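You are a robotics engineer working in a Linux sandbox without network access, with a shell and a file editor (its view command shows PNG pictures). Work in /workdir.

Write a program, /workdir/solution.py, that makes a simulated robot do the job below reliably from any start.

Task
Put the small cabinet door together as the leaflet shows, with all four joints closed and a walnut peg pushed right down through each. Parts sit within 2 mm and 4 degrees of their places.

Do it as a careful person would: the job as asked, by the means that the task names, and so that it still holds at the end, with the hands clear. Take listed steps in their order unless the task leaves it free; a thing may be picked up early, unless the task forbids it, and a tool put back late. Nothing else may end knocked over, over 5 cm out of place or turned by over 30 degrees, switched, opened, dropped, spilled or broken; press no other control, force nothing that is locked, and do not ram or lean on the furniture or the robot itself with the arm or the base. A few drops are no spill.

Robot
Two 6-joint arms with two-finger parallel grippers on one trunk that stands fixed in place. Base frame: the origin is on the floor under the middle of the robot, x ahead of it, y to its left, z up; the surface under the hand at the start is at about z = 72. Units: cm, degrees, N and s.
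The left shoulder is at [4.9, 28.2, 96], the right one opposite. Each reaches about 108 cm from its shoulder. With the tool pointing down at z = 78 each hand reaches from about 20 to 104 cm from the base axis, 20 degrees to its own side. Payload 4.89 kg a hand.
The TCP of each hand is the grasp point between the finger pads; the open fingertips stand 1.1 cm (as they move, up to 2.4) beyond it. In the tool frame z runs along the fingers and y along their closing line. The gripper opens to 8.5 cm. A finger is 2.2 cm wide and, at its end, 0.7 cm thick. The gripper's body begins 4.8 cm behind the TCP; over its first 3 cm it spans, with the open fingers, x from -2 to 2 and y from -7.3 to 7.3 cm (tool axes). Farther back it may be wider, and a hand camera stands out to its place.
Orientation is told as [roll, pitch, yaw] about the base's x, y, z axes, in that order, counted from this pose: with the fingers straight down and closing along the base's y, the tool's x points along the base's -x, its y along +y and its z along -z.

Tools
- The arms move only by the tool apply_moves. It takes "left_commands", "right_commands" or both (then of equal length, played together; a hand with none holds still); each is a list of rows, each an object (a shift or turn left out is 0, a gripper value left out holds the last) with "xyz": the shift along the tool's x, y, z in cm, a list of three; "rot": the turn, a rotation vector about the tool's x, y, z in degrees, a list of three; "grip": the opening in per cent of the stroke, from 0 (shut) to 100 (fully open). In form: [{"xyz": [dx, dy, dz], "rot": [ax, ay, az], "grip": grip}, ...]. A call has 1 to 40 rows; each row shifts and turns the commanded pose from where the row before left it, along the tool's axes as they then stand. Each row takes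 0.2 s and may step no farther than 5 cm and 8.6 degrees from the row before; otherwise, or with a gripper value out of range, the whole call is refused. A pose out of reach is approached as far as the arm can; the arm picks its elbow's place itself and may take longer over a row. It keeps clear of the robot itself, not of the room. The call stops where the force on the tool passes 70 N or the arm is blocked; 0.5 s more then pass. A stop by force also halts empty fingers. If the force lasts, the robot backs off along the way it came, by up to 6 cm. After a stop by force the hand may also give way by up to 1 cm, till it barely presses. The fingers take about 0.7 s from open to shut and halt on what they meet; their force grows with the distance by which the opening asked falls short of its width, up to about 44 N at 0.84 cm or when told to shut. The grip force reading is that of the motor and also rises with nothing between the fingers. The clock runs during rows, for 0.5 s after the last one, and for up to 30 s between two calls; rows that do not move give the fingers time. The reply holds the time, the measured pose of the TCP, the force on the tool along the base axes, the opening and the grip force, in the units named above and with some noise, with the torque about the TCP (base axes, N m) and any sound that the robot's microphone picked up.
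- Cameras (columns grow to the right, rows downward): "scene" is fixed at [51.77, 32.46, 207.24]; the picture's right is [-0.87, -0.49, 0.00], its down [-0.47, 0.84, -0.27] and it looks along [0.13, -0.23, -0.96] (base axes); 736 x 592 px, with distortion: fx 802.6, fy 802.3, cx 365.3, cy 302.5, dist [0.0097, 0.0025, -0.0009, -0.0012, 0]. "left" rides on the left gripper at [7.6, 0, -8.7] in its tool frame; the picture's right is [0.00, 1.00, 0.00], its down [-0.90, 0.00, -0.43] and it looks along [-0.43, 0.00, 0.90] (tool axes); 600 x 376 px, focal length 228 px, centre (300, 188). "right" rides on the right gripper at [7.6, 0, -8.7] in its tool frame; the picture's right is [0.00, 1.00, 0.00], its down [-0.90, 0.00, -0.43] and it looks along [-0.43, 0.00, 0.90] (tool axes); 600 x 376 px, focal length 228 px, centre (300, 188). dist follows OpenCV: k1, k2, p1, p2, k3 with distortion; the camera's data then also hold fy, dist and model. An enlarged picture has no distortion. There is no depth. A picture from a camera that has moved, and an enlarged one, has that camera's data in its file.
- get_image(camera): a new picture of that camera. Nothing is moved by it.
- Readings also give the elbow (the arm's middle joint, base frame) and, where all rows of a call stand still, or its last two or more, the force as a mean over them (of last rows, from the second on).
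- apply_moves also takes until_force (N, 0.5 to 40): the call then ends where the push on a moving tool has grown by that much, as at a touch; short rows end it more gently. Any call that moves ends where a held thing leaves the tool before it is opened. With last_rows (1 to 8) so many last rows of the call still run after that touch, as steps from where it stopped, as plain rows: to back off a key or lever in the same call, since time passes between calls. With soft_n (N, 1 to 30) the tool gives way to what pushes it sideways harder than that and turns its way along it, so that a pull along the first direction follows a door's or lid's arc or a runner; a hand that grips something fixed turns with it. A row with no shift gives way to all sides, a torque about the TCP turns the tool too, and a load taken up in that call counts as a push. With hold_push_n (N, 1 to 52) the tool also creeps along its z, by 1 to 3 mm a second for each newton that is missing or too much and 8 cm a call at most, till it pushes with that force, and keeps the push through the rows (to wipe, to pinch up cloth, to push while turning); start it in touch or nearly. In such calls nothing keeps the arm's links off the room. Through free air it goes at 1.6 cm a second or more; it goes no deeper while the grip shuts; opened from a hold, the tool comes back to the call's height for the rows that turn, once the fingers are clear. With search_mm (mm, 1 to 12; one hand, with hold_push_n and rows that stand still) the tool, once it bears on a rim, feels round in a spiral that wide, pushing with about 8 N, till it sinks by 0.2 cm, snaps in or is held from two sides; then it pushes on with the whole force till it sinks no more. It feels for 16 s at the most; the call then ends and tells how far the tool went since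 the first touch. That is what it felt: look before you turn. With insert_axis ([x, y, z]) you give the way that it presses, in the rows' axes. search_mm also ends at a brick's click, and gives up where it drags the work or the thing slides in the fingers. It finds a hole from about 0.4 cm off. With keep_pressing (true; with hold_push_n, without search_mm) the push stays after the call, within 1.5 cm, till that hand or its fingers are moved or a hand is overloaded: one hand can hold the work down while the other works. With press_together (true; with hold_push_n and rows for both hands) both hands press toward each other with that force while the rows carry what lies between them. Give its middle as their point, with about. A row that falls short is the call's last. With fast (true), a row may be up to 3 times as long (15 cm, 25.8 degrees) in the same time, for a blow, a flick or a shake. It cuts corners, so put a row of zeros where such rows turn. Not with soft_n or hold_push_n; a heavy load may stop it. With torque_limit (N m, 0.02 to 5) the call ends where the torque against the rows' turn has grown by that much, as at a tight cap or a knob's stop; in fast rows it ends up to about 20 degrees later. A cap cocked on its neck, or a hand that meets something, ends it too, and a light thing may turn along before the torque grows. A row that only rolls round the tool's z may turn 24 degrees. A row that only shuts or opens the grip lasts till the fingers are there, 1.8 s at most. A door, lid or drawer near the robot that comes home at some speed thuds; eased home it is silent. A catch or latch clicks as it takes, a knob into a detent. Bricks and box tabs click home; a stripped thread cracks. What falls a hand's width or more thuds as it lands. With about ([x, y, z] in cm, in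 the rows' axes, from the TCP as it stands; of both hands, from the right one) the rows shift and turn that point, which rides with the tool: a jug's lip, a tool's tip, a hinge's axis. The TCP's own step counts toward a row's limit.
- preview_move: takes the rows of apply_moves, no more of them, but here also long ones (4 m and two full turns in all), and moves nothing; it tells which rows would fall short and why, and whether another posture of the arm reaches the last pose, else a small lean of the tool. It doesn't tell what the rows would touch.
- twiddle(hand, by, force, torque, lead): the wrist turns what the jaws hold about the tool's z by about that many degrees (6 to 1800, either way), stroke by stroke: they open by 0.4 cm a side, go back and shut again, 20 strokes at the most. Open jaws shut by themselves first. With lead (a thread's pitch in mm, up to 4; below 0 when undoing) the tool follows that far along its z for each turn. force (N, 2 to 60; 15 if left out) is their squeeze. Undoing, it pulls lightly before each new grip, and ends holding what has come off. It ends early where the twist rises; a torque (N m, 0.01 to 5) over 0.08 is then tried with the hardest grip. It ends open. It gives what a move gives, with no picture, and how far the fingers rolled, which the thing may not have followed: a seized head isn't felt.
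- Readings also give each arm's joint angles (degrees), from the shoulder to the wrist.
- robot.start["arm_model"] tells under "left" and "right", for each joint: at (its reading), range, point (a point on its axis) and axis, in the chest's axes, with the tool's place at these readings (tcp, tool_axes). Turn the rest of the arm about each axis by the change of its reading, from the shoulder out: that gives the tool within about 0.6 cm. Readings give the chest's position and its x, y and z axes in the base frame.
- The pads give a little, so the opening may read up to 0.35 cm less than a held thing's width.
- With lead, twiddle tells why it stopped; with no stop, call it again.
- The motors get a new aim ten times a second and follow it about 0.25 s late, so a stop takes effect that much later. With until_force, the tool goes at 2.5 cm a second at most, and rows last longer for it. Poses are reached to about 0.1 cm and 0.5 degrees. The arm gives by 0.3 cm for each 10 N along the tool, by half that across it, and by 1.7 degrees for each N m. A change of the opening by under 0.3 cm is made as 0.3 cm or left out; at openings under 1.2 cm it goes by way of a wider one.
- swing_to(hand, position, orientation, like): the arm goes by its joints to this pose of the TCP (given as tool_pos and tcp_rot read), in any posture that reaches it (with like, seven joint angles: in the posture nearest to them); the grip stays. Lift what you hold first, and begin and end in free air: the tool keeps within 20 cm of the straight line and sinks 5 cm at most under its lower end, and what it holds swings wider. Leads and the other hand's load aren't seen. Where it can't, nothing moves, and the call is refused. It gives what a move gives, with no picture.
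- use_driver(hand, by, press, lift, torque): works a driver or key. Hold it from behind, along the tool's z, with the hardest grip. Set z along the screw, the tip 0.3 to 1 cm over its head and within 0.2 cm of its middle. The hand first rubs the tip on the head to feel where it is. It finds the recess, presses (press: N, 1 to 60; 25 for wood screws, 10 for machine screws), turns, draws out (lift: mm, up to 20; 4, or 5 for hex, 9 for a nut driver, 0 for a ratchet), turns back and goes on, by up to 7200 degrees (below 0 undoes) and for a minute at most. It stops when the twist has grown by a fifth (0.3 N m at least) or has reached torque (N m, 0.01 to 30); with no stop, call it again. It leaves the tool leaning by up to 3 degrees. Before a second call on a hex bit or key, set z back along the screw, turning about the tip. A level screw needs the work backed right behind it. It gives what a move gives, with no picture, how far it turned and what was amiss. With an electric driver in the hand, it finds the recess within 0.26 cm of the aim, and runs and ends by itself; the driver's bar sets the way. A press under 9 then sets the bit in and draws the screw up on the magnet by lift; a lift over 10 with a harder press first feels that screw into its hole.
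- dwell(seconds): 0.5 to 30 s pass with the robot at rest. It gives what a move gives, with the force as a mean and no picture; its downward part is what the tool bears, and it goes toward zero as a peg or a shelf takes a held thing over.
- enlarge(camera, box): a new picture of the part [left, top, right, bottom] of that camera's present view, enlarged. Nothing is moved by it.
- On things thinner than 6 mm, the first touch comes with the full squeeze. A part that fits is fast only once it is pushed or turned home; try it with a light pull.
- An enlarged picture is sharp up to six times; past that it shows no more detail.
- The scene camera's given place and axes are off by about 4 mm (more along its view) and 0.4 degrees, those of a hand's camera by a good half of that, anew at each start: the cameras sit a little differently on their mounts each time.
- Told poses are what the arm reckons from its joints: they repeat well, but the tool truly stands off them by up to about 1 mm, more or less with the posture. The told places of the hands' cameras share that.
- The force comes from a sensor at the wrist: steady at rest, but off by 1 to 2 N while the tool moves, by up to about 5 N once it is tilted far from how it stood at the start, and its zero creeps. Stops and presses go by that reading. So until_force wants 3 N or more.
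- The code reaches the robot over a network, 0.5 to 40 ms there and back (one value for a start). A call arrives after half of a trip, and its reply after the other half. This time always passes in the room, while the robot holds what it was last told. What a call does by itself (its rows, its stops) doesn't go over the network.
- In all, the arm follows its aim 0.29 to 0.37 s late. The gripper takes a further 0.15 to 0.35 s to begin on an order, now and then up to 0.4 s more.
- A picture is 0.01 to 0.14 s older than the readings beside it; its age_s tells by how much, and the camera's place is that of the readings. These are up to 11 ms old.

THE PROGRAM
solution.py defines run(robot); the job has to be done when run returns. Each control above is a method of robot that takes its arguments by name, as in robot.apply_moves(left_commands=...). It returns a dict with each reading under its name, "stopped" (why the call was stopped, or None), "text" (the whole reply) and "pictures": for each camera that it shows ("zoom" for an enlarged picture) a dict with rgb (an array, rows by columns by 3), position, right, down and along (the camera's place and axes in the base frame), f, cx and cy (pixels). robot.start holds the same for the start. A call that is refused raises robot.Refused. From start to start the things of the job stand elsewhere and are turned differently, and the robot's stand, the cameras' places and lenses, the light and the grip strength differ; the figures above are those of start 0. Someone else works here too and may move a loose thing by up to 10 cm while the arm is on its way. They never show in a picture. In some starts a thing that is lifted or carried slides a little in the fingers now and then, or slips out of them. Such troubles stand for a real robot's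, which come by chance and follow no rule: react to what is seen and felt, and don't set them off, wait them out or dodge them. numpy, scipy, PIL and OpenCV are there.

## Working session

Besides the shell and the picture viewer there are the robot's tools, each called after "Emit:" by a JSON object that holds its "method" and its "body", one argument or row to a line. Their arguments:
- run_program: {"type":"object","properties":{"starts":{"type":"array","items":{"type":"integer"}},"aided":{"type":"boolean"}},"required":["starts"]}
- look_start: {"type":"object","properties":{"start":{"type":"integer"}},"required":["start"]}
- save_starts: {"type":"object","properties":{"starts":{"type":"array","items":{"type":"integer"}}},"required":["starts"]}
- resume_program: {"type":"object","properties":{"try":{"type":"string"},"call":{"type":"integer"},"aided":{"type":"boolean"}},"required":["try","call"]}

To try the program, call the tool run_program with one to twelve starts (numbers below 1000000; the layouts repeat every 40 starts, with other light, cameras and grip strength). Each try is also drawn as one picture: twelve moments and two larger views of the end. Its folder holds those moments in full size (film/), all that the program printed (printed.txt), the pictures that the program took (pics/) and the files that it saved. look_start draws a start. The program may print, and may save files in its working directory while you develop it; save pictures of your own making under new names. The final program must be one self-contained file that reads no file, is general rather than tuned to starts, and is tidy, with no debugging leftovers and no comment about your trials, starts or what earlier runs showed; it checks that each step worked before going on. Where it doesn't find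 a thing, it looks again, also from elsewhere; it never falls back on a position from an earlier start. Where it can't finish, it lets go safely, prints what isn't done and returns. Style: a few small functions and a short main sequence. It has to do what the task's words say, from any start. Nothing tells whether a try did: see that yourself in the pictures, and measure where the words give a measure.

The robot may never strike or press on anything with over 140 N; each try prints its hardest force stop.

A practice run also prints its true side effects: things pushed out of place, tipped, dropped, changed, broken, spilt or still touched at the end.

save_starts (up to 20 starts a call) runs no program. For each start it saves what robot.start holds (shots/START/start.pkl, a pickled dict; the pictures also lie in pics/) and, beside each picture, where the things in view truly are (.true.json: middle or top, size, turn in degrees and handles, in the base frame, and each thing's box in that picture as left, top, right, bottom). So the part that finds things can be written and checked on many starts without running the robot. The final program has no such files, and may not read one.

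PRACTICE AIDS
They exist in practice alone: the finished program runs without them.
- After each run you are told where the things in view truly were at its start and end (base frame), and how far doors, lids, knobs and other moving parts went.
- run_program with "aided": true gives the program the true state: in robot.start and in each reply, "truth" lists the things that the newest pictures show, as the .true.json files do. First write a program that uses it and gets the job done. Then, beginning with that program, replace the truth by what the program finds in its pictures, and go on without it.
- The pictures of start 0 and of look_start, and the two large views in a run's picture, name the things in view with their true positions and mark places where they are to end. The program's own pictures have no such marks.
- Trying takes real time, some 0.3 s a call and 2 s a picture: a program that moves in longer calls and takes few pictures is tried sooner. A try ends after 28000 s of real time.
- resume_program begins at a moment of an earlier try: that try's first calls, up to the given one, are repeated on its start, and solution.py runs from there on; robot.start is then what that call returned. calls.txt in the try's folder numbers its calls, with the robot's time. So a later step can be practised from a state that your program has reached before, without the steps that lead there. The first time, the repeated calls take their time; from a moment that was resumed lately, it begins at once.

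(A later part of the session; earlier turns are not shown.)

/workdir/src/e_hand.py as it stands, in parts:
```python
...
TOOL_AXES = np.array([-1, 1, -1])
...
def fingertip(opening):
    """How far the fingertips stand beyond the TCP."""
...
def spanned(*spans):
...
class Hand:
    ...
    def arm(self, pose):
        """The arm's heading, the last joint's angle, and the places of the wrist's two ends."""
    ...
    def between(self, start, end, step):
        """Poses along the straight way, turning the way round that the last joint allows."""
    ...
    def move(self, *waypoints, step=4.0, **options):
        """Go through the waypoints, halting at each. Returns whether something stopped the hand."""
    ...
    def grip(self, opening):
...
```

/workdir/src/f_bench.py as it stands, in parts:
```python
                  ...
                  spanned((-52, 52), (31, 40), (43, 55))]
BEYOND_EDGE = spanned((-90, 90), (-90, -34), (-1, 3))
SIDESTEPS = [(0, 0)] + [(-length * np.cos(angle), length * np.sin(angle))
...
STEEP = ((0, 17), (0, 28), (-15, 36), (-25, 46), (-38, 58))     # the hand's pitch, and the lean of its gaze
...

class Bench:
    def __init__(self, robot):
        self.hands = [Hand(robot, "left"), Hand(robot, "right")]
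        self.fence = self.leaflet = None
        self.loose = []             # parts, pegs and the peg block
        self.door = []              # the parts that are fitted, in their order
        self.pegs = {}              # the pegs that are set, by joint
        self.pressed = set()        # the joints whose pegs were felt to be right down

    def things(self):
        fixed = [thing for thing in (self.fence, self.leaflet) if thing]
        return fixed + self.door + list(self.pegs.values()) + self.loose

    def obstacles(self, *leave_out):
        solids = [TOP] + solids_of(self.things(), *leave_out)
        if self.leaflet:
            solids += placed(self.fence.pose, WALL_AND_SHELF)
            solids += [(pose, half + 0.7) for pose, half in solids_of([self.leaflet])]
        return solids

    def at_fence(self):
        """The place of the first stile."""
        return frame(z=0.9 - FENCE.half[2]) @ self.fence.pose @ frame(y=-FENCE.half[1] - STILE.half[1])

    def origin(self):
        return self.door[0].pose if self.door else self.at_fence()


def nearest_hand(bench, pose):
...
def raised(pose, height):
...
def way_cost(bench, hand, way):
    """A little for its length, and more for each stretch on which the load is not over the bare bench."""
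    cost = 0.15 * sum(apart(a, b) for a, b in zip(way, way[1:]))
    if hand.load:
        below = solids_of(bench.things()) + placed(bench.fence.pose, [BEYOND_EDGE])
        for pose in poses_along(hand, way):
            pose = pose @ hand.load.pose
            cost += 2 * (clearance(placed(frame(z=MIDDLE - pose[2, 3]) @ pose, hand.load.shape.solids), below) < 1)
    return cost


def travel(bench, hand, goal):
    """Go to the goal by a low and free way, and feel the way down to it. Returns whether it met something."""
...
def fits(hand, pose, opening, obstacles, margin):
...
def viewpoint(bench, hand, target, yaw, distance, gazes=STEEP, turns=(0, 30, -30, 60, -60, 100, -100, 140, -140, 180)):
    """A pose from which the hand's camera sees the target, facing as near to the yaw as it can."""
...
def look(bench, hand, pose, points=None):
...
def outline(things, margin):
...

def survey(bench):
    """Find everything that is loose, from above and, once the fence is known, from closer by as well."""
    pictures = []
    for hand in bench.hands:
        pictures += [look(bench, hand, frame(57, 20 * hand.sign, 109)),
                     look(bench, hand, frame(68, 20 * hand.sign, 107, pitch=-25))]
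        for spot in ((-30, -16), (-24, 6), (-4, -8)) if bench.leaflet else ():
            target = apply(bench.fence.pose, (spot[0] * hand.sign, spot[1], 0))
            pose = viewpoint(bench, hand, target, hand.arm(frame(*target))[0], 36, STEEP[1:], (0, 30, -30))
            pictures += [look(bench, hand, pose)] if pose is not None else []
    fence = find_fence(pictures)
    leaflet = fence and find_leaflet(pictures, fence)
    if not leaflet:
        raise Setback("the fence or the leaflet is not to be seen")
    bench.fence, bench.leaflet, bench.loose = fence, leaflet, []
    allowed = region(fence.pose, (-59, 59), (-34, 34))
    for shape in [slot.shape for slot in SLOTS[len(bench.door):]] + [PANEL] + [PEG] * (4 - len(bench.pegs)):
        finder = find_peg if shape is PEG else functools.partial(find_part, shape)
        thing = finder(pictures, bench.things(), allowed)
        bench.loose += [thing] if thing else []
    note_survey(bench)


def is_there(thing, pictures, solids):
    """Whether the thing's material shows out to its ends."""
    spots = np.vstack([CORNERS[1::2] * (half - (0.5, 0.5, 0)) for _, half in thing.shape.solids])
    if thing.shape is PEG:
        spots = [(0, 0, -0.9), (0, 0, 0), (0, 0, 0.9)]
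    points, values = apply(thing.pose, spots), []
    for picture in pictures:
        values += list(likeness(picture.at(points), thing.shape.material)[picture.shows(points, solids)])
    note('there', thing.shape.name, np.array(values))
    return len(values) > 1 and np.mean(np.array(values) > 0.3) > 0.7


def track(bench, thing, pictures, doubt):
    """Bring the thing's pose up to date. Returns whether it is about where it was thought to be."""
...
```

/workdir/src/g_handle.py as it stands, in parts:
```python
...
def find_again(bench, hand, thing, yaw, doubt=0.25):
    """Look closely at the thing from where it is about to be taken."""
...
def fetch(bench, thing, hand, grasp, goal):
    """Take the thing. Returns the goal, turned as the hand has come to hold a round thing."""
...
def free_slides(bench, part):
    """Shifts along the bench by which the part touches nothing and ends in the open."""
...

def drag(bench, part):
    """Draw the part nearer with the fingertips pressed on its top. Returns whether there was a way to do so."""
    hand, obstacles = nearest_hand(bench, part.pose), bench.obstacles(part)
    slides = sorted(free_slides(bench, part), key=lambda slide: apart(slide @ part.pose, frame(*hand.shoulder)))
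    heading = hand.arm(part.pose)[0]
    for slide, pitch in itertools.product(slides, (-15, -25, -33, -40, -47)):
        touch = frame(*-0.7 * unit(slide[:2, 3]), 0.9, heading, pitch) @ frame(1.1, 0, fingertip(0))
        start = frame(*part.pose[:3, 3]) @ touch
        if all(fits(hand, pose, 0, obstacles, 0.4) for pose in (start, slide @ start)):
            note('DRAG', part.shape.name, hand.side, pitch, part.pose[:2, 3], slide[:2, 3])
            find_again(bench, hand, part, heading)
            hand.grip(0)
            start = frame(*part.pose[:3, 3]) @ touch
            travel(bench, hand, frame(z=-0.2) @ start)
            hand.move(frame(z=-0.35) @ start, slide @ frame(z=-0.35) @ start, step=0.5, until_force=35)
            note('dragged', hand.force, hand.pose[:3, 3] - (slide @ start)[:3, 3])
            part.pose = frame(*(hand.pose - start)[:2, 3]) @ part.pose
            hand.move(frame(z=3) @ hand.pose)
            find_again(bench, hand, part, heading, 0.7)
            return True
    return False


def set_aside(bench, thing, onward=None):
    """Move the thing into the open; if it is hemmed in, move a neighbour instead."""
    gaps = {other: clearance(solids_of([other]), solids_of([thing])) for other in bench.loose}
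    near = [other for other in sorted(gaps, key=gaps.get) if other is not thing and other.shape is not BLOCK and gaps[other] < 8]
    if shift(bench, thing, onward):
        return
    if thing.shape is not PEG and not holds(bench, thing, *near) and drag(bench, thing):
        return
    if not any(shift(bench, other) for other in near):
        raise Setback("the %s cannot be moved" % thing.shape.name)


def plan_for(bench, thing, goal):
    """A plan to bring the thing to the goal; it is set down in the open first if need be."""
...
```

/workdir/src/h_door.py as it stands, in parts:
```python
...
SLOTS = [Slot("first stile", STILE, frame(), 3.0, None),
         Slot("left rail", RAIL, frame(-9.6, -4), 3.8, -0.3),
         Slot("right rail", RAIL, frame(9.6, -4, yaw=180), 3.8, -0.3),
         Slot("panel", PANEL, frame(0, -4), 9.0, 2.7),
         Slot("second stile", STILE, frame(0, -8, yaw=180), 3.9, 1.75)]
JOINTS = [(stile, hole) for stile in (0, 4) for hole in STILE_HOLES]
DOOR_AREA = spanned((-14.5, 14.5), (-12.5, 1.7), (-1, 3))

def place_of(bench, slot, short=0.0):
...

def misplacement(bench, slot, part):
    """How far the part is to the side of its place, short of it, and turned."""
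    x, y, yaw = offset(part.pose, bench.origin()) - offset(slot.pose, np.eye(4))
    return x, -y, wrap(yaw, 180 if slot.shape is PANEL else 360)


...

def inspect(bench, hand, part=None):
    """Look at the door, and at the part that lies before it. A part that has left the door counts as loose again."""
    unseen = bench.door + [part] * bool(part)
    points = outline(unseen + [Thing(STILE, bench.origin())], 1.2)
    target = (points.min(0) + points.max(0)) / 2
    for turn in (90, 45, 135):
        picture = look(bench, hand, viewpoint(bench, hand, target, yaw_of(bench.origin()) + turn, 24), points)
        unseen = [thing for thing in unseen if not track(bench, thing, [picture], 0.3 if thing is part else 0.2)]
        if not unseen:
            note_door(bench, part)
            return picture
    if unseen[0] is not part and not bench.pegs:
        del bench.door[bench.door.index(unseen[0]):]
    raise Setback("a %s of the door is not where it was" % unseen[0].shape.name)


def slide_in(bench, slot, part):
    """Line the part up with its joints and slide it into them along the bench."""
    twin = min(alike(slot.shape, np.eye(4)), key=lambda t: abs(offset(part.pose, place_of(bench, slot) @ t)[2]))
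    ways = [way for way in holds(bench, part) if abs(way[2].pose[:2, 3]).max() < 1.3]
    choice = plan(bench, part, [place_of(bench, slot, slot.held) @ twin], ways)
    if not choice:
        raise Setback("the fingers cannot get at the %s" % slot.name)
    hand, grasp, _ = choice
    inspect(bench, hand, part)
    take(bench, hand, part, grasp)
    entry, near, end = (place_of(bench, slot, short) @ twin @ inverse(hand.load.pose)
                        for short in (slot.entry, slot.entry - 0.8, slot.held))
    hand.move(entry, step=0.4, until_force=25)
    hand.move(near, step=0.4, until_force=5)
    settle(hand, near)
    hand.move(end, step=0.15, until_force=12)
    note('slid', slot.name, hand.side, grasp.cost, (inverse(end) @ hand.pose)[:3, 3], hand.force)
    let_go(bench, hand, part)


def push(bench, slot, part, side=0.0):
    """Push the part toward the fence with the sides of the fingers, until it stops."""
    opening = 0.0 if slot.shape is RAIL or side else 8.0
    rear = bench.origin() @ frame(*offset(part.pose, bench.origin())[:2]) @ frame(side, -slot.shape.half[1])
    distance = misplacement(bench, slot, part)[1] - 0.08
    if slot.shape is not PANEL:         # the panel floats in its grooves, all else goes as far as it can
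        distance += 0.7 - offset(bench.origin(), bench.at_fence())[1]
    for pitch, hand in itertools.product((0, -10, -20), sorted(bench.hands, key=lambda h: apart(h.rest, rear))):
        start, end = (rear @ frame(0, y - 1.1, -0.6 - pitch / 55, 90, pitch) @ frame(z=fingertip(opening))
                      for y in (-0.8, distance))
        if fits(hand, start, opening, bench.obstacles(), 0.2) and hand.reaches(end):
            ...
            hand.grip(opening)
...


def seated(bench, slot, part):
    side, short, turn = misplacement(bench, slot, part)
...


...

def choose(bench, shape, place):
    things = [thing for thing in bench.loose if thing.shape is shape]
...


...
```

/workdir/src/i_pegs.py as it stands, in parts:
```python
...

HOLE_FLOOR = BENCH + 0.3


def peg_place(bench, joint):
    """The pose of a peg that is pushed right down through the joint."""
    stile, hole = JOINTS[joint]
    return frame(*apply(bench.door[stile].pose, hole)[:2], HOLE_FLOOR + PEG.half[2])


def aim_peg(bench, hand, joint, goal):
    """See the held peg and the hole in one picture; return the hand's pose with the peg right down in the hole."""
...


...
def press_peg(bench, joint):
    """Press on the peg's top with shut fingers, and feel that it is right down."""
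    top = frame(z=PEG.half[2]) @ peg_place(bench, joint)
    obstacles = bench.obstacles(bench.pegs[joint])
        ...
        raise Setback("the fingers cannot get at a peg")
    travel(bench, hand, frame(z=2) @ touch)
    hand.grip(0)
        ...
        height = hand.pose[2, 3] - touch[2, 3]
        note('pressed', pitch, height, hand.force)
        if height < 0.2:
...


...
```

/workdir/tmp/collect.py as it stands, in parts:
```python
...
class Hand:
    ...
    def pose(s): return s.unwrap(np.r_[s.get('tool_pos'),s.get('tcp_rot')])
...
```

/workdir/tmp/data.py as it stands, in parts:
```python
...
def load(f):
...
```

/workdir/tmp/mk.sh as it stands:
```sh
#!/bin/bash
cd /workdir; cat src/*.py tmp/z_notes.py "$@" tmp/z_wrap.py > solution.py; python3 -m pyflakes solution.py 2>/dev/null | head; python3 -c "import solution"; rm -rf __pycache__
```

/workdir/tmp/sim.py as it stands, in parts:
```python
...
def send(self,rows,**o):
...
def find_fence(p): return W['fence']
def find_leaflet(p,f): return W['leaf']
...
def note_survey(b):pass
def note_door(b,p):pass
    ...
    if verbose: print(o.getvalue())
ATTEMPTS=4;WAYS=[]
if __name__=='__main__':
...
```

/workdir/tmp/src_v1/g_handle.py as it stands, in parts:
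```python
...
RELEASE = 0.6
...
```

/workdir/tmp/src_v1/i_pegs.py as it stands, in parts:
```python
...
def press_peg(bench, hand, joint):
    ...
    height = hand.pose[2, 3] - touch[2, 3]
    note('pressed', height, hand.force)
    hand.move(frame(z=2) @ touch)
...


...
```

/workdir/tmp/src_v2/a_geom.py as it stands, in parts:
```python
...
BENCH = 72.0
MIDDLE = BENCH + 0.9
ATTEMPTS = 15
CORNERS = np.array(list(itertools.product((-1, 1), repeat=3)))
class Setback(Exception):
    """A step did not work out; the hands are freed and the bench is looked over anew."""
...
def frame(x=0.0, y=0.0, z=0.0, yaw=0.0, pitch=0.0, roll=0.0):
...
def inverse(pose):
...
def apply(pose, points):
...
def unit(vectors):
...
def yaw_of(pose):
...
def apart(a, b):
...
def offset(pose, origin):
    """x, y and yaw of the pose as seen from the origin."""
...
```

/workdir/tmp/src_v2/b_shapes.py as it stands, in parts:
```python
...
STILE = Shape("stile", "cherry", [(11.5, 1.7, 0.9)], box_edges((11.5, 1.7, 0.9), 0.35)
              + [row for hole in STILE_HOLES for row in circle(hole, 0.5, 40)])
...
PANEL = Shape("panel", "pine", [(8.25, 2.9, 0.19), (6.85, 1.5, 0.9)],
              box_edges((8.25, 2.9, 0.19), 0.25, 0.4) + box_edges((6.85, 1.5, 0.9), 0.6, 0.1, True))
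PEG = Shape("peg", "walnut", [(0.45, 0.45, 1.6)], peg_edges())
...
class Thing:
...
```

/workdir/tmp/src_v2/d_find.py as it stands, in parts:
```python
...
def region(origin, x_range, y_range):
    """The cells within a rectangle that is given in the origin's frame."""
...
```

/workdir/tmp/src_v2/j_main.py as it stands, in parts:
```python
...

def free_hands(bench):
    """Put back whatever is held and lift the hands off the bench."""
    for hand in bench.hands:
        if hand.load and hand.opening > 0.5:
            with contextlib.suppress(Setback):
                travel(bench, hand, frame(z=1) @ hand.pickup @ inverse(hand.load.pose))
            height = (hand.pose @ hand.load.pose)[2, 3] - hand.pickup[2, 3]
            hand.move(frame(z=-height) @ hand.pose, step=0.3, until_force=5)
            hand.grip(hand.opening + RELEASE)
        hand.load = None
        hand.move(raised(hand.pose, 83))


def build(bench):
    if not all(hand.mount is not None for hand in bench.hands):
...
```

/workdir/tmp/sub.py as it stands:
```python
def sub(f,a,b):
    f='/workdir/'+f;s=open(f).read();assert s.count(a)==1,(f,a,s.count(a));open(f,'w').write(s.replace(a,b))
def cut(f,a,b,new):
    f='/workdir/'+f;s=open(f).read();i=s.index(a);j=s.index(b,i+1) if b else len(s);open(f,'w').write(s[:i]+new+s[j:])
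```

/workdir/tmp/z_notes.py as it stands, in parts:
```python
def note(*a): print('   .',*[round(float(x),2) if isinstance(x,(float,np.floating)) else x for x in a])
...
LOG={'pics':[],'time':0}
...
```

```bash
cd /workdir; cat > tmp/e.py <<'E'
from sub import *
sub('src/f_bench.py','BEYOND_EDGE = spanned((-90, 90), (-90, -34), (-1, 3))','NEAR_EDGE = spanned((-90, 90), (-90, -26), (-1, 3))')
sub('src/f_bench.py','[BEYOND_EDGE]','[NEAR_EDGE]')
sub('src/f_bench.py','on which the load is not over the bare bench','on which the load is over other things or near the edge')
# drag shares its stroke with the centring of the panel
cut('src/g_handle.py','def drag(','def set_aside','''def rub(bench, hand, part, touch, slide):
    """Press the shut fingertips on the part's top and draw it along the bench."""
    hand.grip(0)
    travel(bench, hand, frame(z=-0.2) @ touch)
    hand.move(frame(z=-0.35) @ touch, slide @ frame(z=-0.35) @ touch, step=0.5, until_force=35)
    note('rubbed', hand.force, hand.pose[:3, 3] - (slide @ touch)[:3, 3])
    part.pose = frame(*(hand.pose - touch)[:2, 3]) @ part.pose
    hand.move(frame(z=3) @ hand.pose)


def drag(bench, part):
    """Draw nearer a part that lies too far off to be taken. Returns whether there was a way to do so."""
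    hand, obstacles = nearest_hand(bench, part.pose), bench.obstacles(part)
    slides = sorted(free_slides(bench, part), key=lambda slide: apart(slide @ part.pose, frame(*hand.shoulder)))
    heading = hand.arm(part.pose)[0]
    for slide, pitch in itertools.product(slides, (-15, -25, -33, -40, -47)):
        touch = frame(*-0.7 * unit(slide[:2, 3]), 0.9, heading, pitch) @ frame(1.1, 0, fingertip(0))
        start = frame(*part.pose[:3, 3]) @ touch
        if all(fits(hand, pose, 0, obstacles, 0.4) for pose in (start, slide @ start)):
            note('DRAG', part.shape.name, hand.side, pitch, part.pose[:2, 3], slide[:2, 3])
            find_again(bench, hand, part, heading)
            rub(bench, hand, part, frame(*part.pose[:3, 3]) @ touch, slide)
            find_again(bench, hand, part, heading, 0.7)
            return True
    return False


def fingertips_on(bench, thing):
    """A hand, and its pose with the shut fingertips on the middle of the thing's top."""
    top = frame(*apply(thing.pose, (0, 0, thing.shape.half[2])))
    obstacles = bench.obstacles(thing)
    for pitch, hand in itertools.product((0, -12, -25), sorted(bench.hands, key=lambda h: apart(h.pose, top))):
        touch = top @ frame(yaw=hand.arm(top)[0], pitch=pitch) @ frame(z=fingertip(0))
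        if fits(hand, touch, 0, obstacles, 0.2):
            return hand, touch
    raise Setback("the fingers cannot get at the top of the %s" % thing.shape.name)


''')
cut('src/i_pegs.py','    top = frame(z=PEG.half[2])','    travel(bench, hand, frame(z=2) @ touch)','''    hand, touch = fingertips_on(bench, bench.pegs[joint])
''')
sub('src/i_pegs.py',"note('pressed', pitch, height","note('pressed', height")
cut('src/i_pegs.py','HOLE_FLOOR','def aim_peg','')
sub('src/h_door.py','''def misplacement''','''def peg_place(bench, joint):
    """The pose of a peg that is pushed right down through the joint."""
    stile, hole = JOINTS[joint]
    return frame(*apply(bench.door[stile].pose, hole)[:2], HOLE_FLOOR + PEG.half[2])


def misplacement''')
sub('src/h_door.py','''DOOR_AREA = ''','''HOLE_FLOOR = BENCH + 0.3
DOOR_AREA = ''')
cut('src/h_door.py','def inspect','def slide_in','''def inspect(bench, hand, part=None):
    """Look at the door, and at the part that lies before it. A part that has left the door counts as loose again."""
    unseen = bench.door + [part] * bool(part)
    fitted = {thing: (slot, misplacement(bench, slot, thing)[1]) for slot, thing in zip(SLOTS[1:], bench.door[1:])}
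    points = outline(unseen + [Thing(STILE, bench.origin())], 1.2)
    target = (points.min(0) + points.max(0)) / 2
    for turn, doubt in ((90, 0.12), (45, 0.25), (135, 0.5)):
        picture = look(bench, hand, viewpoint(bench, hand, target, yaw_of(bench.origin()) + turn, 24), points)
        for thing in list(unseen):
            if thing in fitted:
                thing.pose = place_of(bench, *fitted[thing])
            if track(bench, thing, [picture], doubt + 0.13 * (thing not in fitted)):
                unseen.remove(thing)
        if not unseen:
            for joint, peg in bench.pegs.items():
                peg.pose = peg_place(bench, joint)
            note_door(bench, part)
            return
    if unseen[0] is not part and not bench.pegs:
        del bench.door[bench.door.index(unseen[0]):]
    raise Setback("a %s of the door is not where it was" % unseen[0].shape.name)


''')
sub('src/h_door.py','''    if not choice:
        raise Setback("the fingers cannot get at the %s" % slot.name)
''','''    if not choice:
        return
''')
sub('src/h_door.py','''    """Line the part up with its joints and slide it into them along the bench."""''','''    """Line the part up with its joints and slide it into them along the bench, if the fingers can get at it."""''')
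sub('src/h_door.py','''        slide_in(bench, slot, part)
        if misplacement(bench, slot, part)[1] > slot.held + 0.6:''','''        slide_in(bench, slot, part)
        if misplacement(bench, slot, part)[1] > slot.held + 0.6:''')
cut('src/h_door.py','def seated','def choose','''def fault(bench, slot, part):
    """How far the part is from sitting in its place, at the worse of its ends."""
    side, short, turn = misplacement(bench, slot, part)
    if slot is SLOTS[0]:
        _, gap, turn = offset(part.pose, bench.at_fence())
        return max(-gap, abs(turn) / 6) / 2 if len(bench.door) == 1 else 0.0
    if slot.shape is PANEL:
        return np.hypot(side, short)
    return short + 9.6 * abs(np.radians(turn)) * (slot.shape is STILE)


def centre_panel(bench, slot, panel):
    """The panel floats in its grooves, and is drawn to their middle."""
    hand, touch = fingertips_on(bench, panel)
    rub(bench, hand, panel, touch, frame(*(place_of(bench, slot) - panel.pose)[:2, 3]))
    return hand


def close_joints(bench, hand):
    """Push until all parts so far are seen to sit in their places."""
    for attempt, tolerance in enumerate((0.12, 0.14, 0.16, 0.18, 0.19)):
        inspect(bench, hand)
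        unseated = [(slot, part) for slot, part in zip(SLOTS, bench.door) if fault(bench, slot, part) > tolerance]
        if not unseated:
            return
        slot, part = min(unseated, key=lambda pair: pair[0].shape is PANEL)
        note('unseated', slot.name, fault(bench, slot, part))
        if slot.shape is PANEL:
            hand = centre_panel(bench, slot, part)
        elif len(bench.door) == len(SLOTS):
            turn = misplacement(bench, SLOTS[-1], bench.door[-1])[2]
            hand = push(bench, SLOTS[-1], bench.door[-1], -9.6 * np.sign(turn) * (attempt > 0))
        else:
            hand = push(bench, slot, part)
    if not bench.pegs:
        bench.door.pop()
    raise Setback("the %s does not go home" % slot.name)


''')
sub('src/h_door.py','misplacement(bench, slot, part)[1] - 0.08','misplacement(bench, slot, part)[1] - 0.05')
cut('src/j_main.py','def free_hands','def build','''def free_hands(bench):
    """Put back whatever is held and lift the hands off the bench."""
    for hand in bench.hands:
        with contextlib.suppress(Setback):
            if hand.load:
                travel(bench, hand, frame(z=1) @ hand.pickup @ inverse(hand.load.pose))
        if hand.load:
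            height, hand.load = (hand.pose @ hand.load.pose)[2, 3] - hand.pickup[2, 3], None
            hand.move(frame(z=-height) @ hand.pose, step=0.3, until_force=5)
            hand.grip(hand.opening + RELEASE)
        hand.move(raised(hand.pose, 83))


''')
cut('src/j_main.py','def run',None,'''def still_to_do(bench):
    jobs = ["fitting the " + slot.name for slot in SLOTS[len(bench.door):]]
    jobs += ["pegging joint %d" % (joint + 1) for joint in range(len(JOINTS)) if joint not in bench.pressed]
    return ", ".join(jobs) or "seeing all parts in their places"


def run(robot):
    bench, setbacks = Bench(robot), collections.Counter()
    while max(setbacks.values(), default=0) < PATIENCE:
        try:
            build(bench)
            print("The door is together and pegged.")
            break
        except (Setback, robot.Refused) as setback:
            print("Setback:", setback)
            setbacks[still_to_do(bench)] += 1
            free_hands(bench)
    else:
        print("Not done:", still_to_do(bench))
    for hand in bench.hands:
        with contextlib.suppress(Setback):
            hand.move(raised(hand.pose, 83))
            travel(bench, hand, hand.rest)


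''')
sub('src/a_geom.py','ATTEMPTS = 15','PATIENCE = 8            # setbacks at one stage of the job before it is given up')
E
python3 tmp/e.py; sed -i 's/ATTEMPTS=4/PATIENCE=3/' tmp/sim.py; OMP_NUM_THREADS=1 python3 tmp/sim.py 0 4 1; cat runs/019_start2/calls.txt | head -20; cat tmp/x_lie.py
```

```text
0 OK {'calls': 247, 'pics': 60, 'far': 0, 'takes': 15} 10 {}
1 OK {'calls': 241, 'pics': 59, 'far': 0, 'takes': 15} 11 {}
2 OK {'calls': 229, 'pics': 57, 'far': 0, 'takes': 14} 10 {}
3 OK {'calls': 239, 'pics': 59, 'far': 0, 'takes': 15} 11 {}
stile 8 height,points,exposed,straight exposed,length [78.    3.25 19.75 28.5  31.16] [80.    4.   40.   50.   62.44]
rail 11 height,points,exposed,straight exposed,length [76.73  2.82  6.36 12.18 22.01] [78.    4.   20.   34.   52.94]
panel 6 height,points,exposed,straight exposed,length [76.67  3.5   8.67 21.   38.56] [78.    4.   22.   26.   59.77]
peg 18 height,points,exposed,straight exposed,length [78.33  3.5   6.33 15.33 38.48] [80.    4.   12.   38.   82.29]
1 2.1 s apply_moves
2 2.1 s enlarge
3 4.6 s apply_moves
4 4.6 s enlarge
5 7.3 s apply_moves
6 7.4 s enlarge
7 9.9 s apply_moves
8 9.9 s enlarge
9 22.3 s apply_moves
10 27.8 s apply_moves
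11 27.8 s enlarge
12 30.5 s apply_moves
13 30.5 s enlarge
14 33.0 s apply_moves
15 33.0 s enlarge
16 40.0 s apply_moves
17 40.0 s enlarge
18 42.5 s apply_moves
19 42.5 s enlarge
20 45.2 s apply_moves
def run(robot):
    b=Bench(robot);survey(b)
    for h in b.hands: calibrate(b,h)
    survey(b)
    r=np.random.default_rng(1)
    for k,p in enumerate([t for t in b.loose if t.shape is PEG]):
        try:
            c,h,g=holds(b,p)[0];fetch(b,p,h,g,np.eye(4))
            up=frame(z=2+k)@h.pose
            h.move(up@frame(pitch=-14,roll=r.uniform(-10,10)));h.grip(3);h.load=None;h.move(raised(h.pose,85))
        except Setback as e: print('Setback',e);free_hands(b)
    for k in range(7):
        try:
            survey(b)
            L=[t for t in b.loose if t.shape is PEG and not upright(t.pose)]
            print('The lying',len(L),'of',sum(t.shape is PEG for t in b.loose))
            if not L: break
            for t in L: set_aside(b,t)
        except Setback as e: print('Setback',e);free_hands(b)
    for h in b.hands: travel(b,h,h.rest)
```

```bash
cd /workdir; cat > tmp/e.py <<'E'
from sub import *
cut('src/f_bench.py','def survey','def is_there','''def overview(bench, stations, spots, turns, distance):
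    """Pictures from above and, once the fence is known, of spots around it from closer by."""
    pictures = []
    for hand in bench.hands:
        pictures += [look(bench, hand, frame(x, y * hand.sign, z, pitch=pitch)) for x, y, z, pitch in stations]
        for x, y in spots if bench.leaflet else ():
            target = apply(bench.fence.pose, (x * hand.sign, y, 0))
            pose = viewpoint(bench, hand, target, hand.arm(frame(*target))[0], distance, STEEP[1:], turns)
            pictures += [look(bench, hand, pose)] if pose is not None else []
    return pictures


def take_stock(bench, pictures):
    """Find the fence, the leaflet and everything that is loose. Returns whether nothing is missing."""
    fence = find_fence(pictures)
    leaflet = fence and find_leaflet(pictures, fence)
    if not leaflet:
        return False
    bench.fence, bench.leaflet, bench.loose = fence, leaflet, []
    allowed = region(fence.pose, (-59, 59), (-34, 34))
    wanted = [slot.shape for slot in SLOTS[len(bench.door):]] + [PANEL] + [PEG] * (4 - len(bench.pegs))
    for shape in wanted:
        finder = find_peg if shape is PEG else functools.partial(find_part, shape)
        thing = finder(pictures, bench.things(), allowed)
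        bench.loose += [thing] if thing else []
    note_survey(bench)
    return len(bench.loose) == len(wanted)


def survey(bench):
    pictures = overview(bench, *FIRST_LOOK)
    if not take_stock(bench, pictures):
        take_stock(bench, pictures + overview(bench, *SECOND_LOOK))
    if not bench.leaflet:
        raise Setback("the fence or the leaflet is not to be seen")


''')
sub('src/f_bench.py','''

class Bench''','''FIRST_LOOK = ((57, 20, 109, 0), (68, 20, 107, -25)), ((-30, -16), (-24, 6), (-4, -8)), (0, 30, -30), 36
SECOND_LOOK = ((64, 6, 104, -12), (62, 36, 104, -15)), ((-44, -8), (-14, -24), (-12, -4), (-10, 6)), (-60, 60, -30, 30, 0), 30


class Bench''')
E
python3 tmp/e.py; OMP_NUM_THREADS=1 python3 tmp/sim.py 0 2 1
cat > tmp/x_drop.py <<'E'
def dump(b):
    import pickle
    pickle.dump(dict(mounts=[h.mount for h in b.hands],fence=b.fence.pose,leaflet=b.leaflet.pose,door=[t.pose for t in b.door],pegs=list(b.pegs),pressed=b.pressed,loose=[(t.shape.name,t.pose) for t in b.loose]),open('state.pkl','wb'))
def run(robot):
    b=Bench(robot)
    global set_peg
    class Done(Exception): pass
    def set_peg(*a): raise Done()
    for k in range(8):
        try: build(b)
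        except Done: break
        except Setback as e: print('Setback:',e);free_hands(b)
    r=np.random.default_rng(int(b.fence.pose[0,3]*1e4))
    pegs=[t for t in b.loose if t.shape is PEG]
    for k,p in enumerate(pegs):
        try:
            h,g,goal=plan_for(b,p,peg_place(b,2));fetch(b,p,h,g,goal)
            O=b.origin();y=r.uniform(-8,0)
            if k==0: a,e=(22,y-5),(r.uniform(-8,4),y)
            if k==1: x=r.uniform(-9,0);a,e=(x,-18),(x,r.uniform(-13,-10.5))
            if k==2: a,e=(19,y),(r.uniform(12.3,14.5),y)
            if k==3: x=r.uniform(0,9);a,e=(x,-18),(x,r.uniform(-9,-2))
            A,E=(frame(*apply(O,(*q,0))[:2],0) for q in (a,e))
            def at(P):
                H=h.pose.copy();H[:2,3]=P[:2,3];H[2,3]=80;return H
            travel(b,h,at(A));h.load=None
            if k==0:
                poses=[h.pose]+h.between(h.pose,at(E),2.5)
                rows=[{"xyz":(TOOL_AXES*(inverse(u)@v)[:3,3]).tolist()} for u,v in zip(poses,poses[1:])]
                rows[-5]['grip']=40;h.send(rows)
            else:
                d=unit((E-A)[:3,3]);T=np.eye(4);T[:3,:3]=Rotation.from_rotvec(np.cross((0,0,1),d)*r.uniform(8,20)+d*r.uniform(-8,8),degrees=True).as_matrix()
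                H=at(E);H[:3,:3]=T[:3,:3]@H[:3,:3]
                h.move(H);h.grip(3.5)
            h.move(raised(h.pose,85))
        except Setback as e: print('Setback',e);free_hands(b)
    inspect(b,b.hands[1]);dump(b)
    print('The first of the survey',len(LOG['pics']))
    P=overview(b,*FIRST_LOOK);print('The second',len(LOG['pics']));P+=overview(b,*SECOND_LOOK);take_stock(b,P)
    for h in b.hands: travel(b,h,h.rest)
E
tmp/mk.sh tmp/x_drop.py
```

```text
0 OK {'calls': 247, 'pics': 60, 'far': 0, 'takes': 15} 11 {}
1 OK {'calls': 241, 'pics': 59, 'far': 0, 'takes': 15} 11 {}
stile 4 height,points,exposed,straight exposed,length [77.    3.25 15.5  25.   23.49] [78.    4.   26.   42.   34.99]
rail 5 height,points,exposed,straight exposed,length [76.8   2.6   6.   10.4  21.86] [78.   4.  12.  30.  46.6]
panel 3 height,points,exposed,straight exposed,length [76.    3.33 11.33 22.   29.75] [76.    4.   22.   26.   36.48]
peg 10 height,points,exposed,straight exposed,length [78.4   3.4   5.2  13.4  37.89] [80.    4.    8.   32.   79.45]
```

Emit:
{"method": "run_program", "body": {
  "starts": [10,11,14,17,18,19,20,22],
  "aided": true
}}

```text
start 10: the program ran to its end; ended at 753 s after 353 calls; force stops 0; side effects: none; picture: runs/020_start10/film.png
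truly, at the start (base frame, cm): door stile middle [62.8, 15.5, 72.9], turned 93.0 degrees; door rail middle [78.4, 2.8, 72.9], turned 152.0 degrees; door rail middle [92.5, 1.8, 72.9], turned -11.0 degrees; raised panel middle [80.9, 29.4, 72.9], turned 174.0 degrees; door stile middle [69.4, -15.5, 72.9], turned -148.0 degrees; walnut peg middle [97.2, -26.7, 73.6], turned -120.0 degrees; walnut peg middle [78.5, -31.8, 74.4], turned -77.0 degrees; walnut peg middle [93.5, -27.3, 73.6], turned 122.0 degrees; walnut peg middle [95.5, -36.2, 73.6], turned -86.0 degrees; peg block middle [78.9, -33.7, 72.9], turned -77.0 degrees
truly, at the end (base frame, cm): door stile middle [75.6, -4.6, 72.9], turned 90.0 degrees; door rail middle [79.6, 5.0, 72.9], turned -90.0 degrees; door rail middle [79.6, -14.2, 72.9], turned 90.0 degrees; raised panel middle [79.5, -4.5, 72.9], turned 90.0 degrees; door stile middle [83.6, -4.6, 72.9], turned -90.0 degrees; walnut peg middle [69.9, -6.8, 72.5], turned -114.0 degrees; walnut peg middle [74.5, -24.7, 72.5], turned -117.0 degrees; walnut peg middle [52.5, -4.2, 72.5], turned -9.0 degrees; walnut peg middle [78.2, -9.2, 74.3], turned 150.0 degrees
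The first of the survey 59
The second 69
cpu 46.317474784000005 pictures 81 time 753.3

start 11: the program ran to its end; ended at 792 s after 364 calls; force stops 0; side effects: none; picture: runs/020_start11/film.png
truly, at the start (base frame, cm): door stile middle [67.0, -0.3, 72.9], turned 61.0 degrees; door rail middle [78.8, -4.6, 72.9], turned -10.0 degrees; door rail middle [63.8, 21.5, 72.9], turned -143.0 degrees; raised panel middle [87.8, 25.1, 72.9], turned 10.0 degrees; door stile middle [69.7, -25.5, 72.9], turned 58.0 degrees; walnut peg middle [92.0, -17.0, 73.6], turned 76.0 degrees; walnut peg middle [92.3, -34.1, 73.6], turned 8.0 degrees; walnut peg middle [91.5, -30.3, 73.6], turned 124.0 degrees; walnut peg middle [93.2, -45.7, 73.6], turned -17.0 degrees
truly, at the end (base frame, cm): door stile middle [83.6, -5.3, 72.9], turned -90.0 degrees; door rail middle [79.6, 4.3, 72.9], turned -90.0 degrees; door rail middle [79.6, -14.9, 72.9], turned 90.0 degrees; raised panel middle [79.6, -5.4, 72.9], turned -90.0 degrees; door stile middle [75.6, -5.3, 72.9], turned 90.0 degrees; walnut peg middle [75.5, -13.0, 75.4], turned 76.0 degrees; walnut peg middle [70.6, -1.6, 72.5], turned 123.0 degrees; walnut peg middle [75.3, -18.9, 72.5], turned 94.0 degrees; walnut peg middle [82.7, -22.3, 72.5], turned -160.0 degrees
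The first of the survey 60
The second 70
cpu 47.433761001 pictures 82 time 792.1

start 14: the program ran to its end; ended at 702 s after 337 calls; force stops 0; side effects: none; picture: runs/020_start14/film.png
truly, at the start (base frame, cm): door stile middle [66.9, 20.9, 72.9], turned 20.0 degrees; door rail middle [91.4, 18.2, 72.9], turned -10.0 degrees; door rail middle [88.2, 43.4, 72.9], turned 166.0 degrees; raised panel middle [72.9, 41.6, 72.9], turned -37.0 degrees; door stile middle [68.6, 2.7, 72.9], turned -21.0 degrees; walnut peg middle [82.4, -6.9, 73.6], turned -114.0 degrees; walnut peg middle [70.3, -23.8, 73.6], turned 167.0 degrees; walnut peg middle [85.7, -28.9, 73.6], turned -143.0 degrees; walnut peg middle [65.1, -32.2, 73.6], turned -89.0 degrees; peg block middle [81.0, -23.0, 72.9], turned -90.0 degrees
truly, at the end (base frame, cm): door stile middle [75.6, 5.0, 72.9], turned 90.0 degrees; door rail middle [79.6, 14.6, 72.9], turned -90.0 degrees; door rail middle [79.6, -4.6, 72.9], turned 90.0 degrees; raised panel middle [79.6, 4.9, 72.9], turned -90.0 degrees; door stile middle [83.6, 5.0, 72.9], turned -90.0 degrees; walnut peg middle [76.5, 2.9, 74.3], turned -95.0 degrees; walnut peg middle [82.9, -10.2, 72.5], turned 78.0 degrees; walnut peg middle [78.4, -10.6, 72.5], turned -175.0 degrees; walnut peg middle [68.3, 10.4, 72.5], turned -62.0 degrees
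The first of the survey 56
The second 66
cpu 45.170602588 pictures 78 time 702.1

start 17: the program ran to its end; ended at 934 s after 449 calls; force stops 1, the hardest at 70 N; side effects: none; picture: runs/020_start17/film.png
truly, at the start (base frame, cm): door stile middle [78.9, 20.0, 72.9], turned 50.0 degrees; door rail middle [91.1, 15.9, 72.9], turned -123.0 degrees; door rail middle [71.3, 25.1, 72.9], turned 155.0 degrees; raised panel middle [110.2, 36.8, 72.9], turned 25.0 degrees; door stile middle [53.0, 1.9, 72.9], turned 65.0 degrees; walnut peg middle [80.6, 4.4, 73.6], turned 119.0 degrees; walnut peg middle [85.1, 4.5, 73.6], turned -178.0 degrees; walnut peg middle [77.3, -1.2, 73.6], turned 10.0 degrees; walnut peg middle [75.2, -24.5, 73.6], turned -9.0 degrees; peg block middle [69.3, -9.9, 72.9], turned -135.0 degrees
truly, at the end (base frame, cm): door stile middle [91.0, 8.2, 72.9], turned -135.0 degrees; door rail middle [95.0, 17.8, 72.9], turned -135.0 degrees; door rail middle [81.4, 4.2, 72.9], turned 45.0 degrees; raised panel middle [88.2, 11.0, 72.9], turned 45.0 degrees; door stile middle [85.3, 13.8, 72.9], turned 45.0 degrees; walnut peg middle [80.9, 8.6, 75.4], turned 112.0 degrees; walnut peg middle [84.3, 22.8, 72.5], turned -160.0 degrees; walnut peg middle [74.4, 2.8, 72.5], turned 96.0 degrees; walnut peg middle [79.4, -3.8, 72.5], turned -115.0 degrees
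Setback: the rail does not lie well in the fingers
Setback: the fingers missed the rail
The first of the survey 88
The second 98
cpu 70.069995992 pictures 110 time 933.7

start 18: the program ran to its end; ended at 851 s after 405 calls; force stops 0; side effects: none; picture: runs/020_start18/film.png
truly, at the start (base frame, cm): door stile middle [66.3, 22.0, 72.9], turned -1.0 degrees; door rail middle [92.9, 29.4, 72.9], turned 38.0 degrees; door rail middle [82.9, 14.9, 72.9], turned -152.0 degrees; raised panel middle [103.7, 48.5, 72.9], turned -51.0 degrees; door stile middle [59.2, 8.6, 72.9], turned 128.0 degrees; walnut peg middle [77.3, 9.5, 73.6], turned 173.0 degrees; walnut peg middle [58.8, -4.1, 73.6], turned -5.0 degrees; walnut peg middle [77.1, -12.9, 73.6], turned -173.0 degrees; walnut peg middle [76.5, -22.2, 73.6], turned 49.0 degrees; peg block middle [62.2, -9.9, 72.9], turned -135.0 degrees
truly, at the end (base frame, cm): door stile middle [83.7, 7.9, 72.9], turned -135.0 degrees; door rail middle [87.7, 17.6, 72.9], turned -135.0 degrees; door rail middle [74.1, 4.0, 72.9], turned 45.0 degrees; raised panel middle [80.8, 10.7, 72.9], turned 45.0 degrees; door stile middle [78.1, 13.6, 72.9], turned 45.0 degrees; walnut peg middle [75.8, 6.9, 74.3], turned 61.0 degrees; walnut peg middle [71.0, 4.9, 74.3], turned -27.0 degrees; walnut peg middle [77.1, -12.9, 73.6], turned -172.0 degrees; walnut peg middle [72.3, 0.8, 72.5], turned 58.0 degrees; peg block middle [62.2, -9.9, 72.9], turned -135.0 degrees
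Setback: the fingers met something on the way to the stile
Setback there is no free way for the hand
The first of the survey 85
The second 95
cpu 69.54455973399999 pictures 107 time 850.5

start 19: the program crashed; ended at 1130 s after 523 calls; force stops 0; side effects: none; picture: runs/020_start19/film.png
truly, at the start (base frame, cm): door stile middle [75.5, 12.5, 72.9], turned 80.0 degrees; door rail middle [62.6, 13.6, 72.9], turned 128.0 degrees; door rail middle [65.6, 31.5, 72.9], turned 10.0 degrees; raised panel middle [82.7, 43.3, 72.9], turned 79.0 degrees; door stile middle [64.2, -10.8, 72.9], turned -96.0 degrees; walnut peg middle [76.8, -11.7, 73.6], turned -148.0 degrees; walnut peg middle [59.1, -15.8, 73.6], turned 131.0 degrees; walnut peg middle [68.5, -29.0, 73.6], turned -53.0 degrees; walnut peg middle [59.1, -18.8, 73.6], turned 166.0 degrees; peg block middle [76.0, -23.0, 72.9], turned -90.0 degrees; cabinet door leaflet middle [98.2, 9.5, 85.3], turned -83.0 degrees
truly, at the end (base frame, cm): door stile middle [78.6, 5.1, 72.9], turned -90.0 degrees; door rail middle [74.6, 14.6, 72.9], turned -90.0 degrees; door rail middle [74.6, -4.6, 72.9], turned 90.0 degrees; raised panel middle [74.7, 5.0, 72.9], turned -90.0 degrees; door stile middle [70.6, 5.0, 72.9], turned 90.0 degrees; walnut peg middle [76.8, -11.7, 73.6], turned -148.0 degrees; walnut peg middle [59.1, -15.8, 73.6], turned 131.0 degrees; walnut peg middle [68.5, -29.0, 73.6], turned -53.0 degrees; walnut peg middle [59.1, -18.8, 73.6], turned 166.0 degrees; cabinet door leaflet middle [98.2, 9.5, 85.3], turned -83.0 degrees; peg block middle [76.0, -23.0, 72.9], turned -90.0 degrees
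Setback: the stile slipped out of the fingers
Setback: the rail slipped out of the fingers
Setback: the panel slipped out of the fingers
Setback: the stile slipped out of the fingers
Setback: a panel of the door is not where it was
Setback: the stile cannot be moved
Setback: the stile cannot be moved
Setback: the stile cannot be moved
cpu 135.66170636200002 pictures 164 time 1129.6
Traceback (most recent call last):
  File "solution.py", line 1436, in run
    with open('log.txt','w') as f, contextlib.redirect_stdout(f): _run(Spy(robot))
                                                                  ~~~~^^^^^^^^^^^^
  File "solution.py", line 1406, in run
    h,g,goal=plan_for(b,p,peg_place(b,2));fetch(b,p,h,g,goal)
                          ~~~~~~~~~^^^^^
  File "solution.py", line 1048, in peg_place
    return frame(*apply(bench.door[stile].pose, hole)[:2], HOLE_FLOOR + PEG.half[2])
                        ~~~~~~~~~~^^^^^^^
IndexError: list index out of range

start 20: the program ran to its end; ended at 750 s after 338 calls; force stops 0; side effects: none; picture: runs/020_start20/film.png
truly, at the start (base frame, cm): door stile middle [60.0, 23.2, 72.9], turned 85.0 degrees; door rail middle [72.2, 42.5, 72.9], turned 177.0 degrees; door rail middle [82.4, 25.6, 72.9], turned -117.0 degrees; raised panel middle [69.9, 6.2, 72.9], turned 85.0 degrees; door stile middle [59.5, -22.7, 72.9], turned -108.0 degrees; walnut peg middle [87.3, -10.2, 73.6], turned -137.0 degrees; walnut peg middle [87.5, -20.2, 73.6], turned -55.0 degrees; walnut peg middle [69.7, -12.5, 73.6], turned -102.0 degrees; walnut peg middle [89.1, -36.3, 73.6], turned 151.0 degrees; peg block middle [76.0, -23.0, 72.9], turned -90.0 degrees
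truly, at the end (base frame, cm): door stile middle [78.6, 4.9, 72.9], turned -90.0 degrees; door rail middle [74.6, -4.7, 72.9], turned 90.0 degrees; door rail middle [74.6, 14.5, 72.9], turned -90.0 degrees; raised panel middle [74.5, 4.9, 72.9], turned 90.0 degrees; door stile middle [70.6, 4.9, 72.9], turned 90.0 degrees; walnut peg middle [77.0, -11.4, 72.5], turned -25.0 degrees; walnut peg middle [64.0, 13.2, 72.5], turned -88.0 degrees; walnut peg middle [71.8, -1.9, 74.3], turned -151.0 degrees; walnut peg middle [76.4, -13.6, 72.5], turned -58.0 degrees
The first of the survey 57
The second 67
cpu 46.518602219 pictures 79 time 750.4

start 22: the program ran to its end; ended at 814 s after 368 calls; force stops 0; side effects: none; picture: runs/020_start22/film.png
truly, at the start (base frame, cm): door stile middle [77.5, 7.1, 72.9], turned -56.0 degrees; door rail middle [89.1, 30.9, 72.9], turned -129.0 degrees; door rail middle [87.2, 20.0, 72.9], turned -111.0 degrees; raised panel middle [109.5, 19.9, 72.9], turned 55.0 degrees; door stile middle [55.0, -7.5, 72.9], turned 16.0 degrees; walnut peg middle [70.4, -1.8, 73.6], turned 82.0 degrees; walnut peg middle [78.3, -22.5, 73.6], turned 37.0 degrees; walnut peg middle [69.9, -24.4, 73.6], turned 50.0 degrees; walnut peg middle [74.8, -25.9, 73.6], turned -21.0 degrees; peg block middle [69.3, -17.0, 72.9], turned -135.0 degrees
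truly, at the end (base frame, cm): door stile middle [90.7, 0.8, 72.9], turned -135.0 degrees; door rail middle [81.1, -3.1, 72.9], turned 45.0 degrees; door rail middle [94.7, 10.4, 72.9], turned -135.0 degrees; raised panel middle [87.9, 3.7, 72.9], turned 45.0 degrees; door stile middle [85.1, 6.5, 72.9], turned 45.0 degrees; walnut peg middle [80.8, -0.8, 74.3], turned 109.0 degrees; walnut peg middle [78.3, -22.6, 73.6], turned 37.0 degrees; walnut peg middle [75.5, -4.6, 72.5], turned -54.0 degrees; walnut peg middle [75.7, -7.3, 72.5], turned -22.0 degrees; peg block middle [69.3, -17.0, 72.9], turned -135.0 degrees
Setback there is no free way for the hand
The first of the survey 64
The second 74
cpu 49.893017347 pictures 86 time 813.6
```

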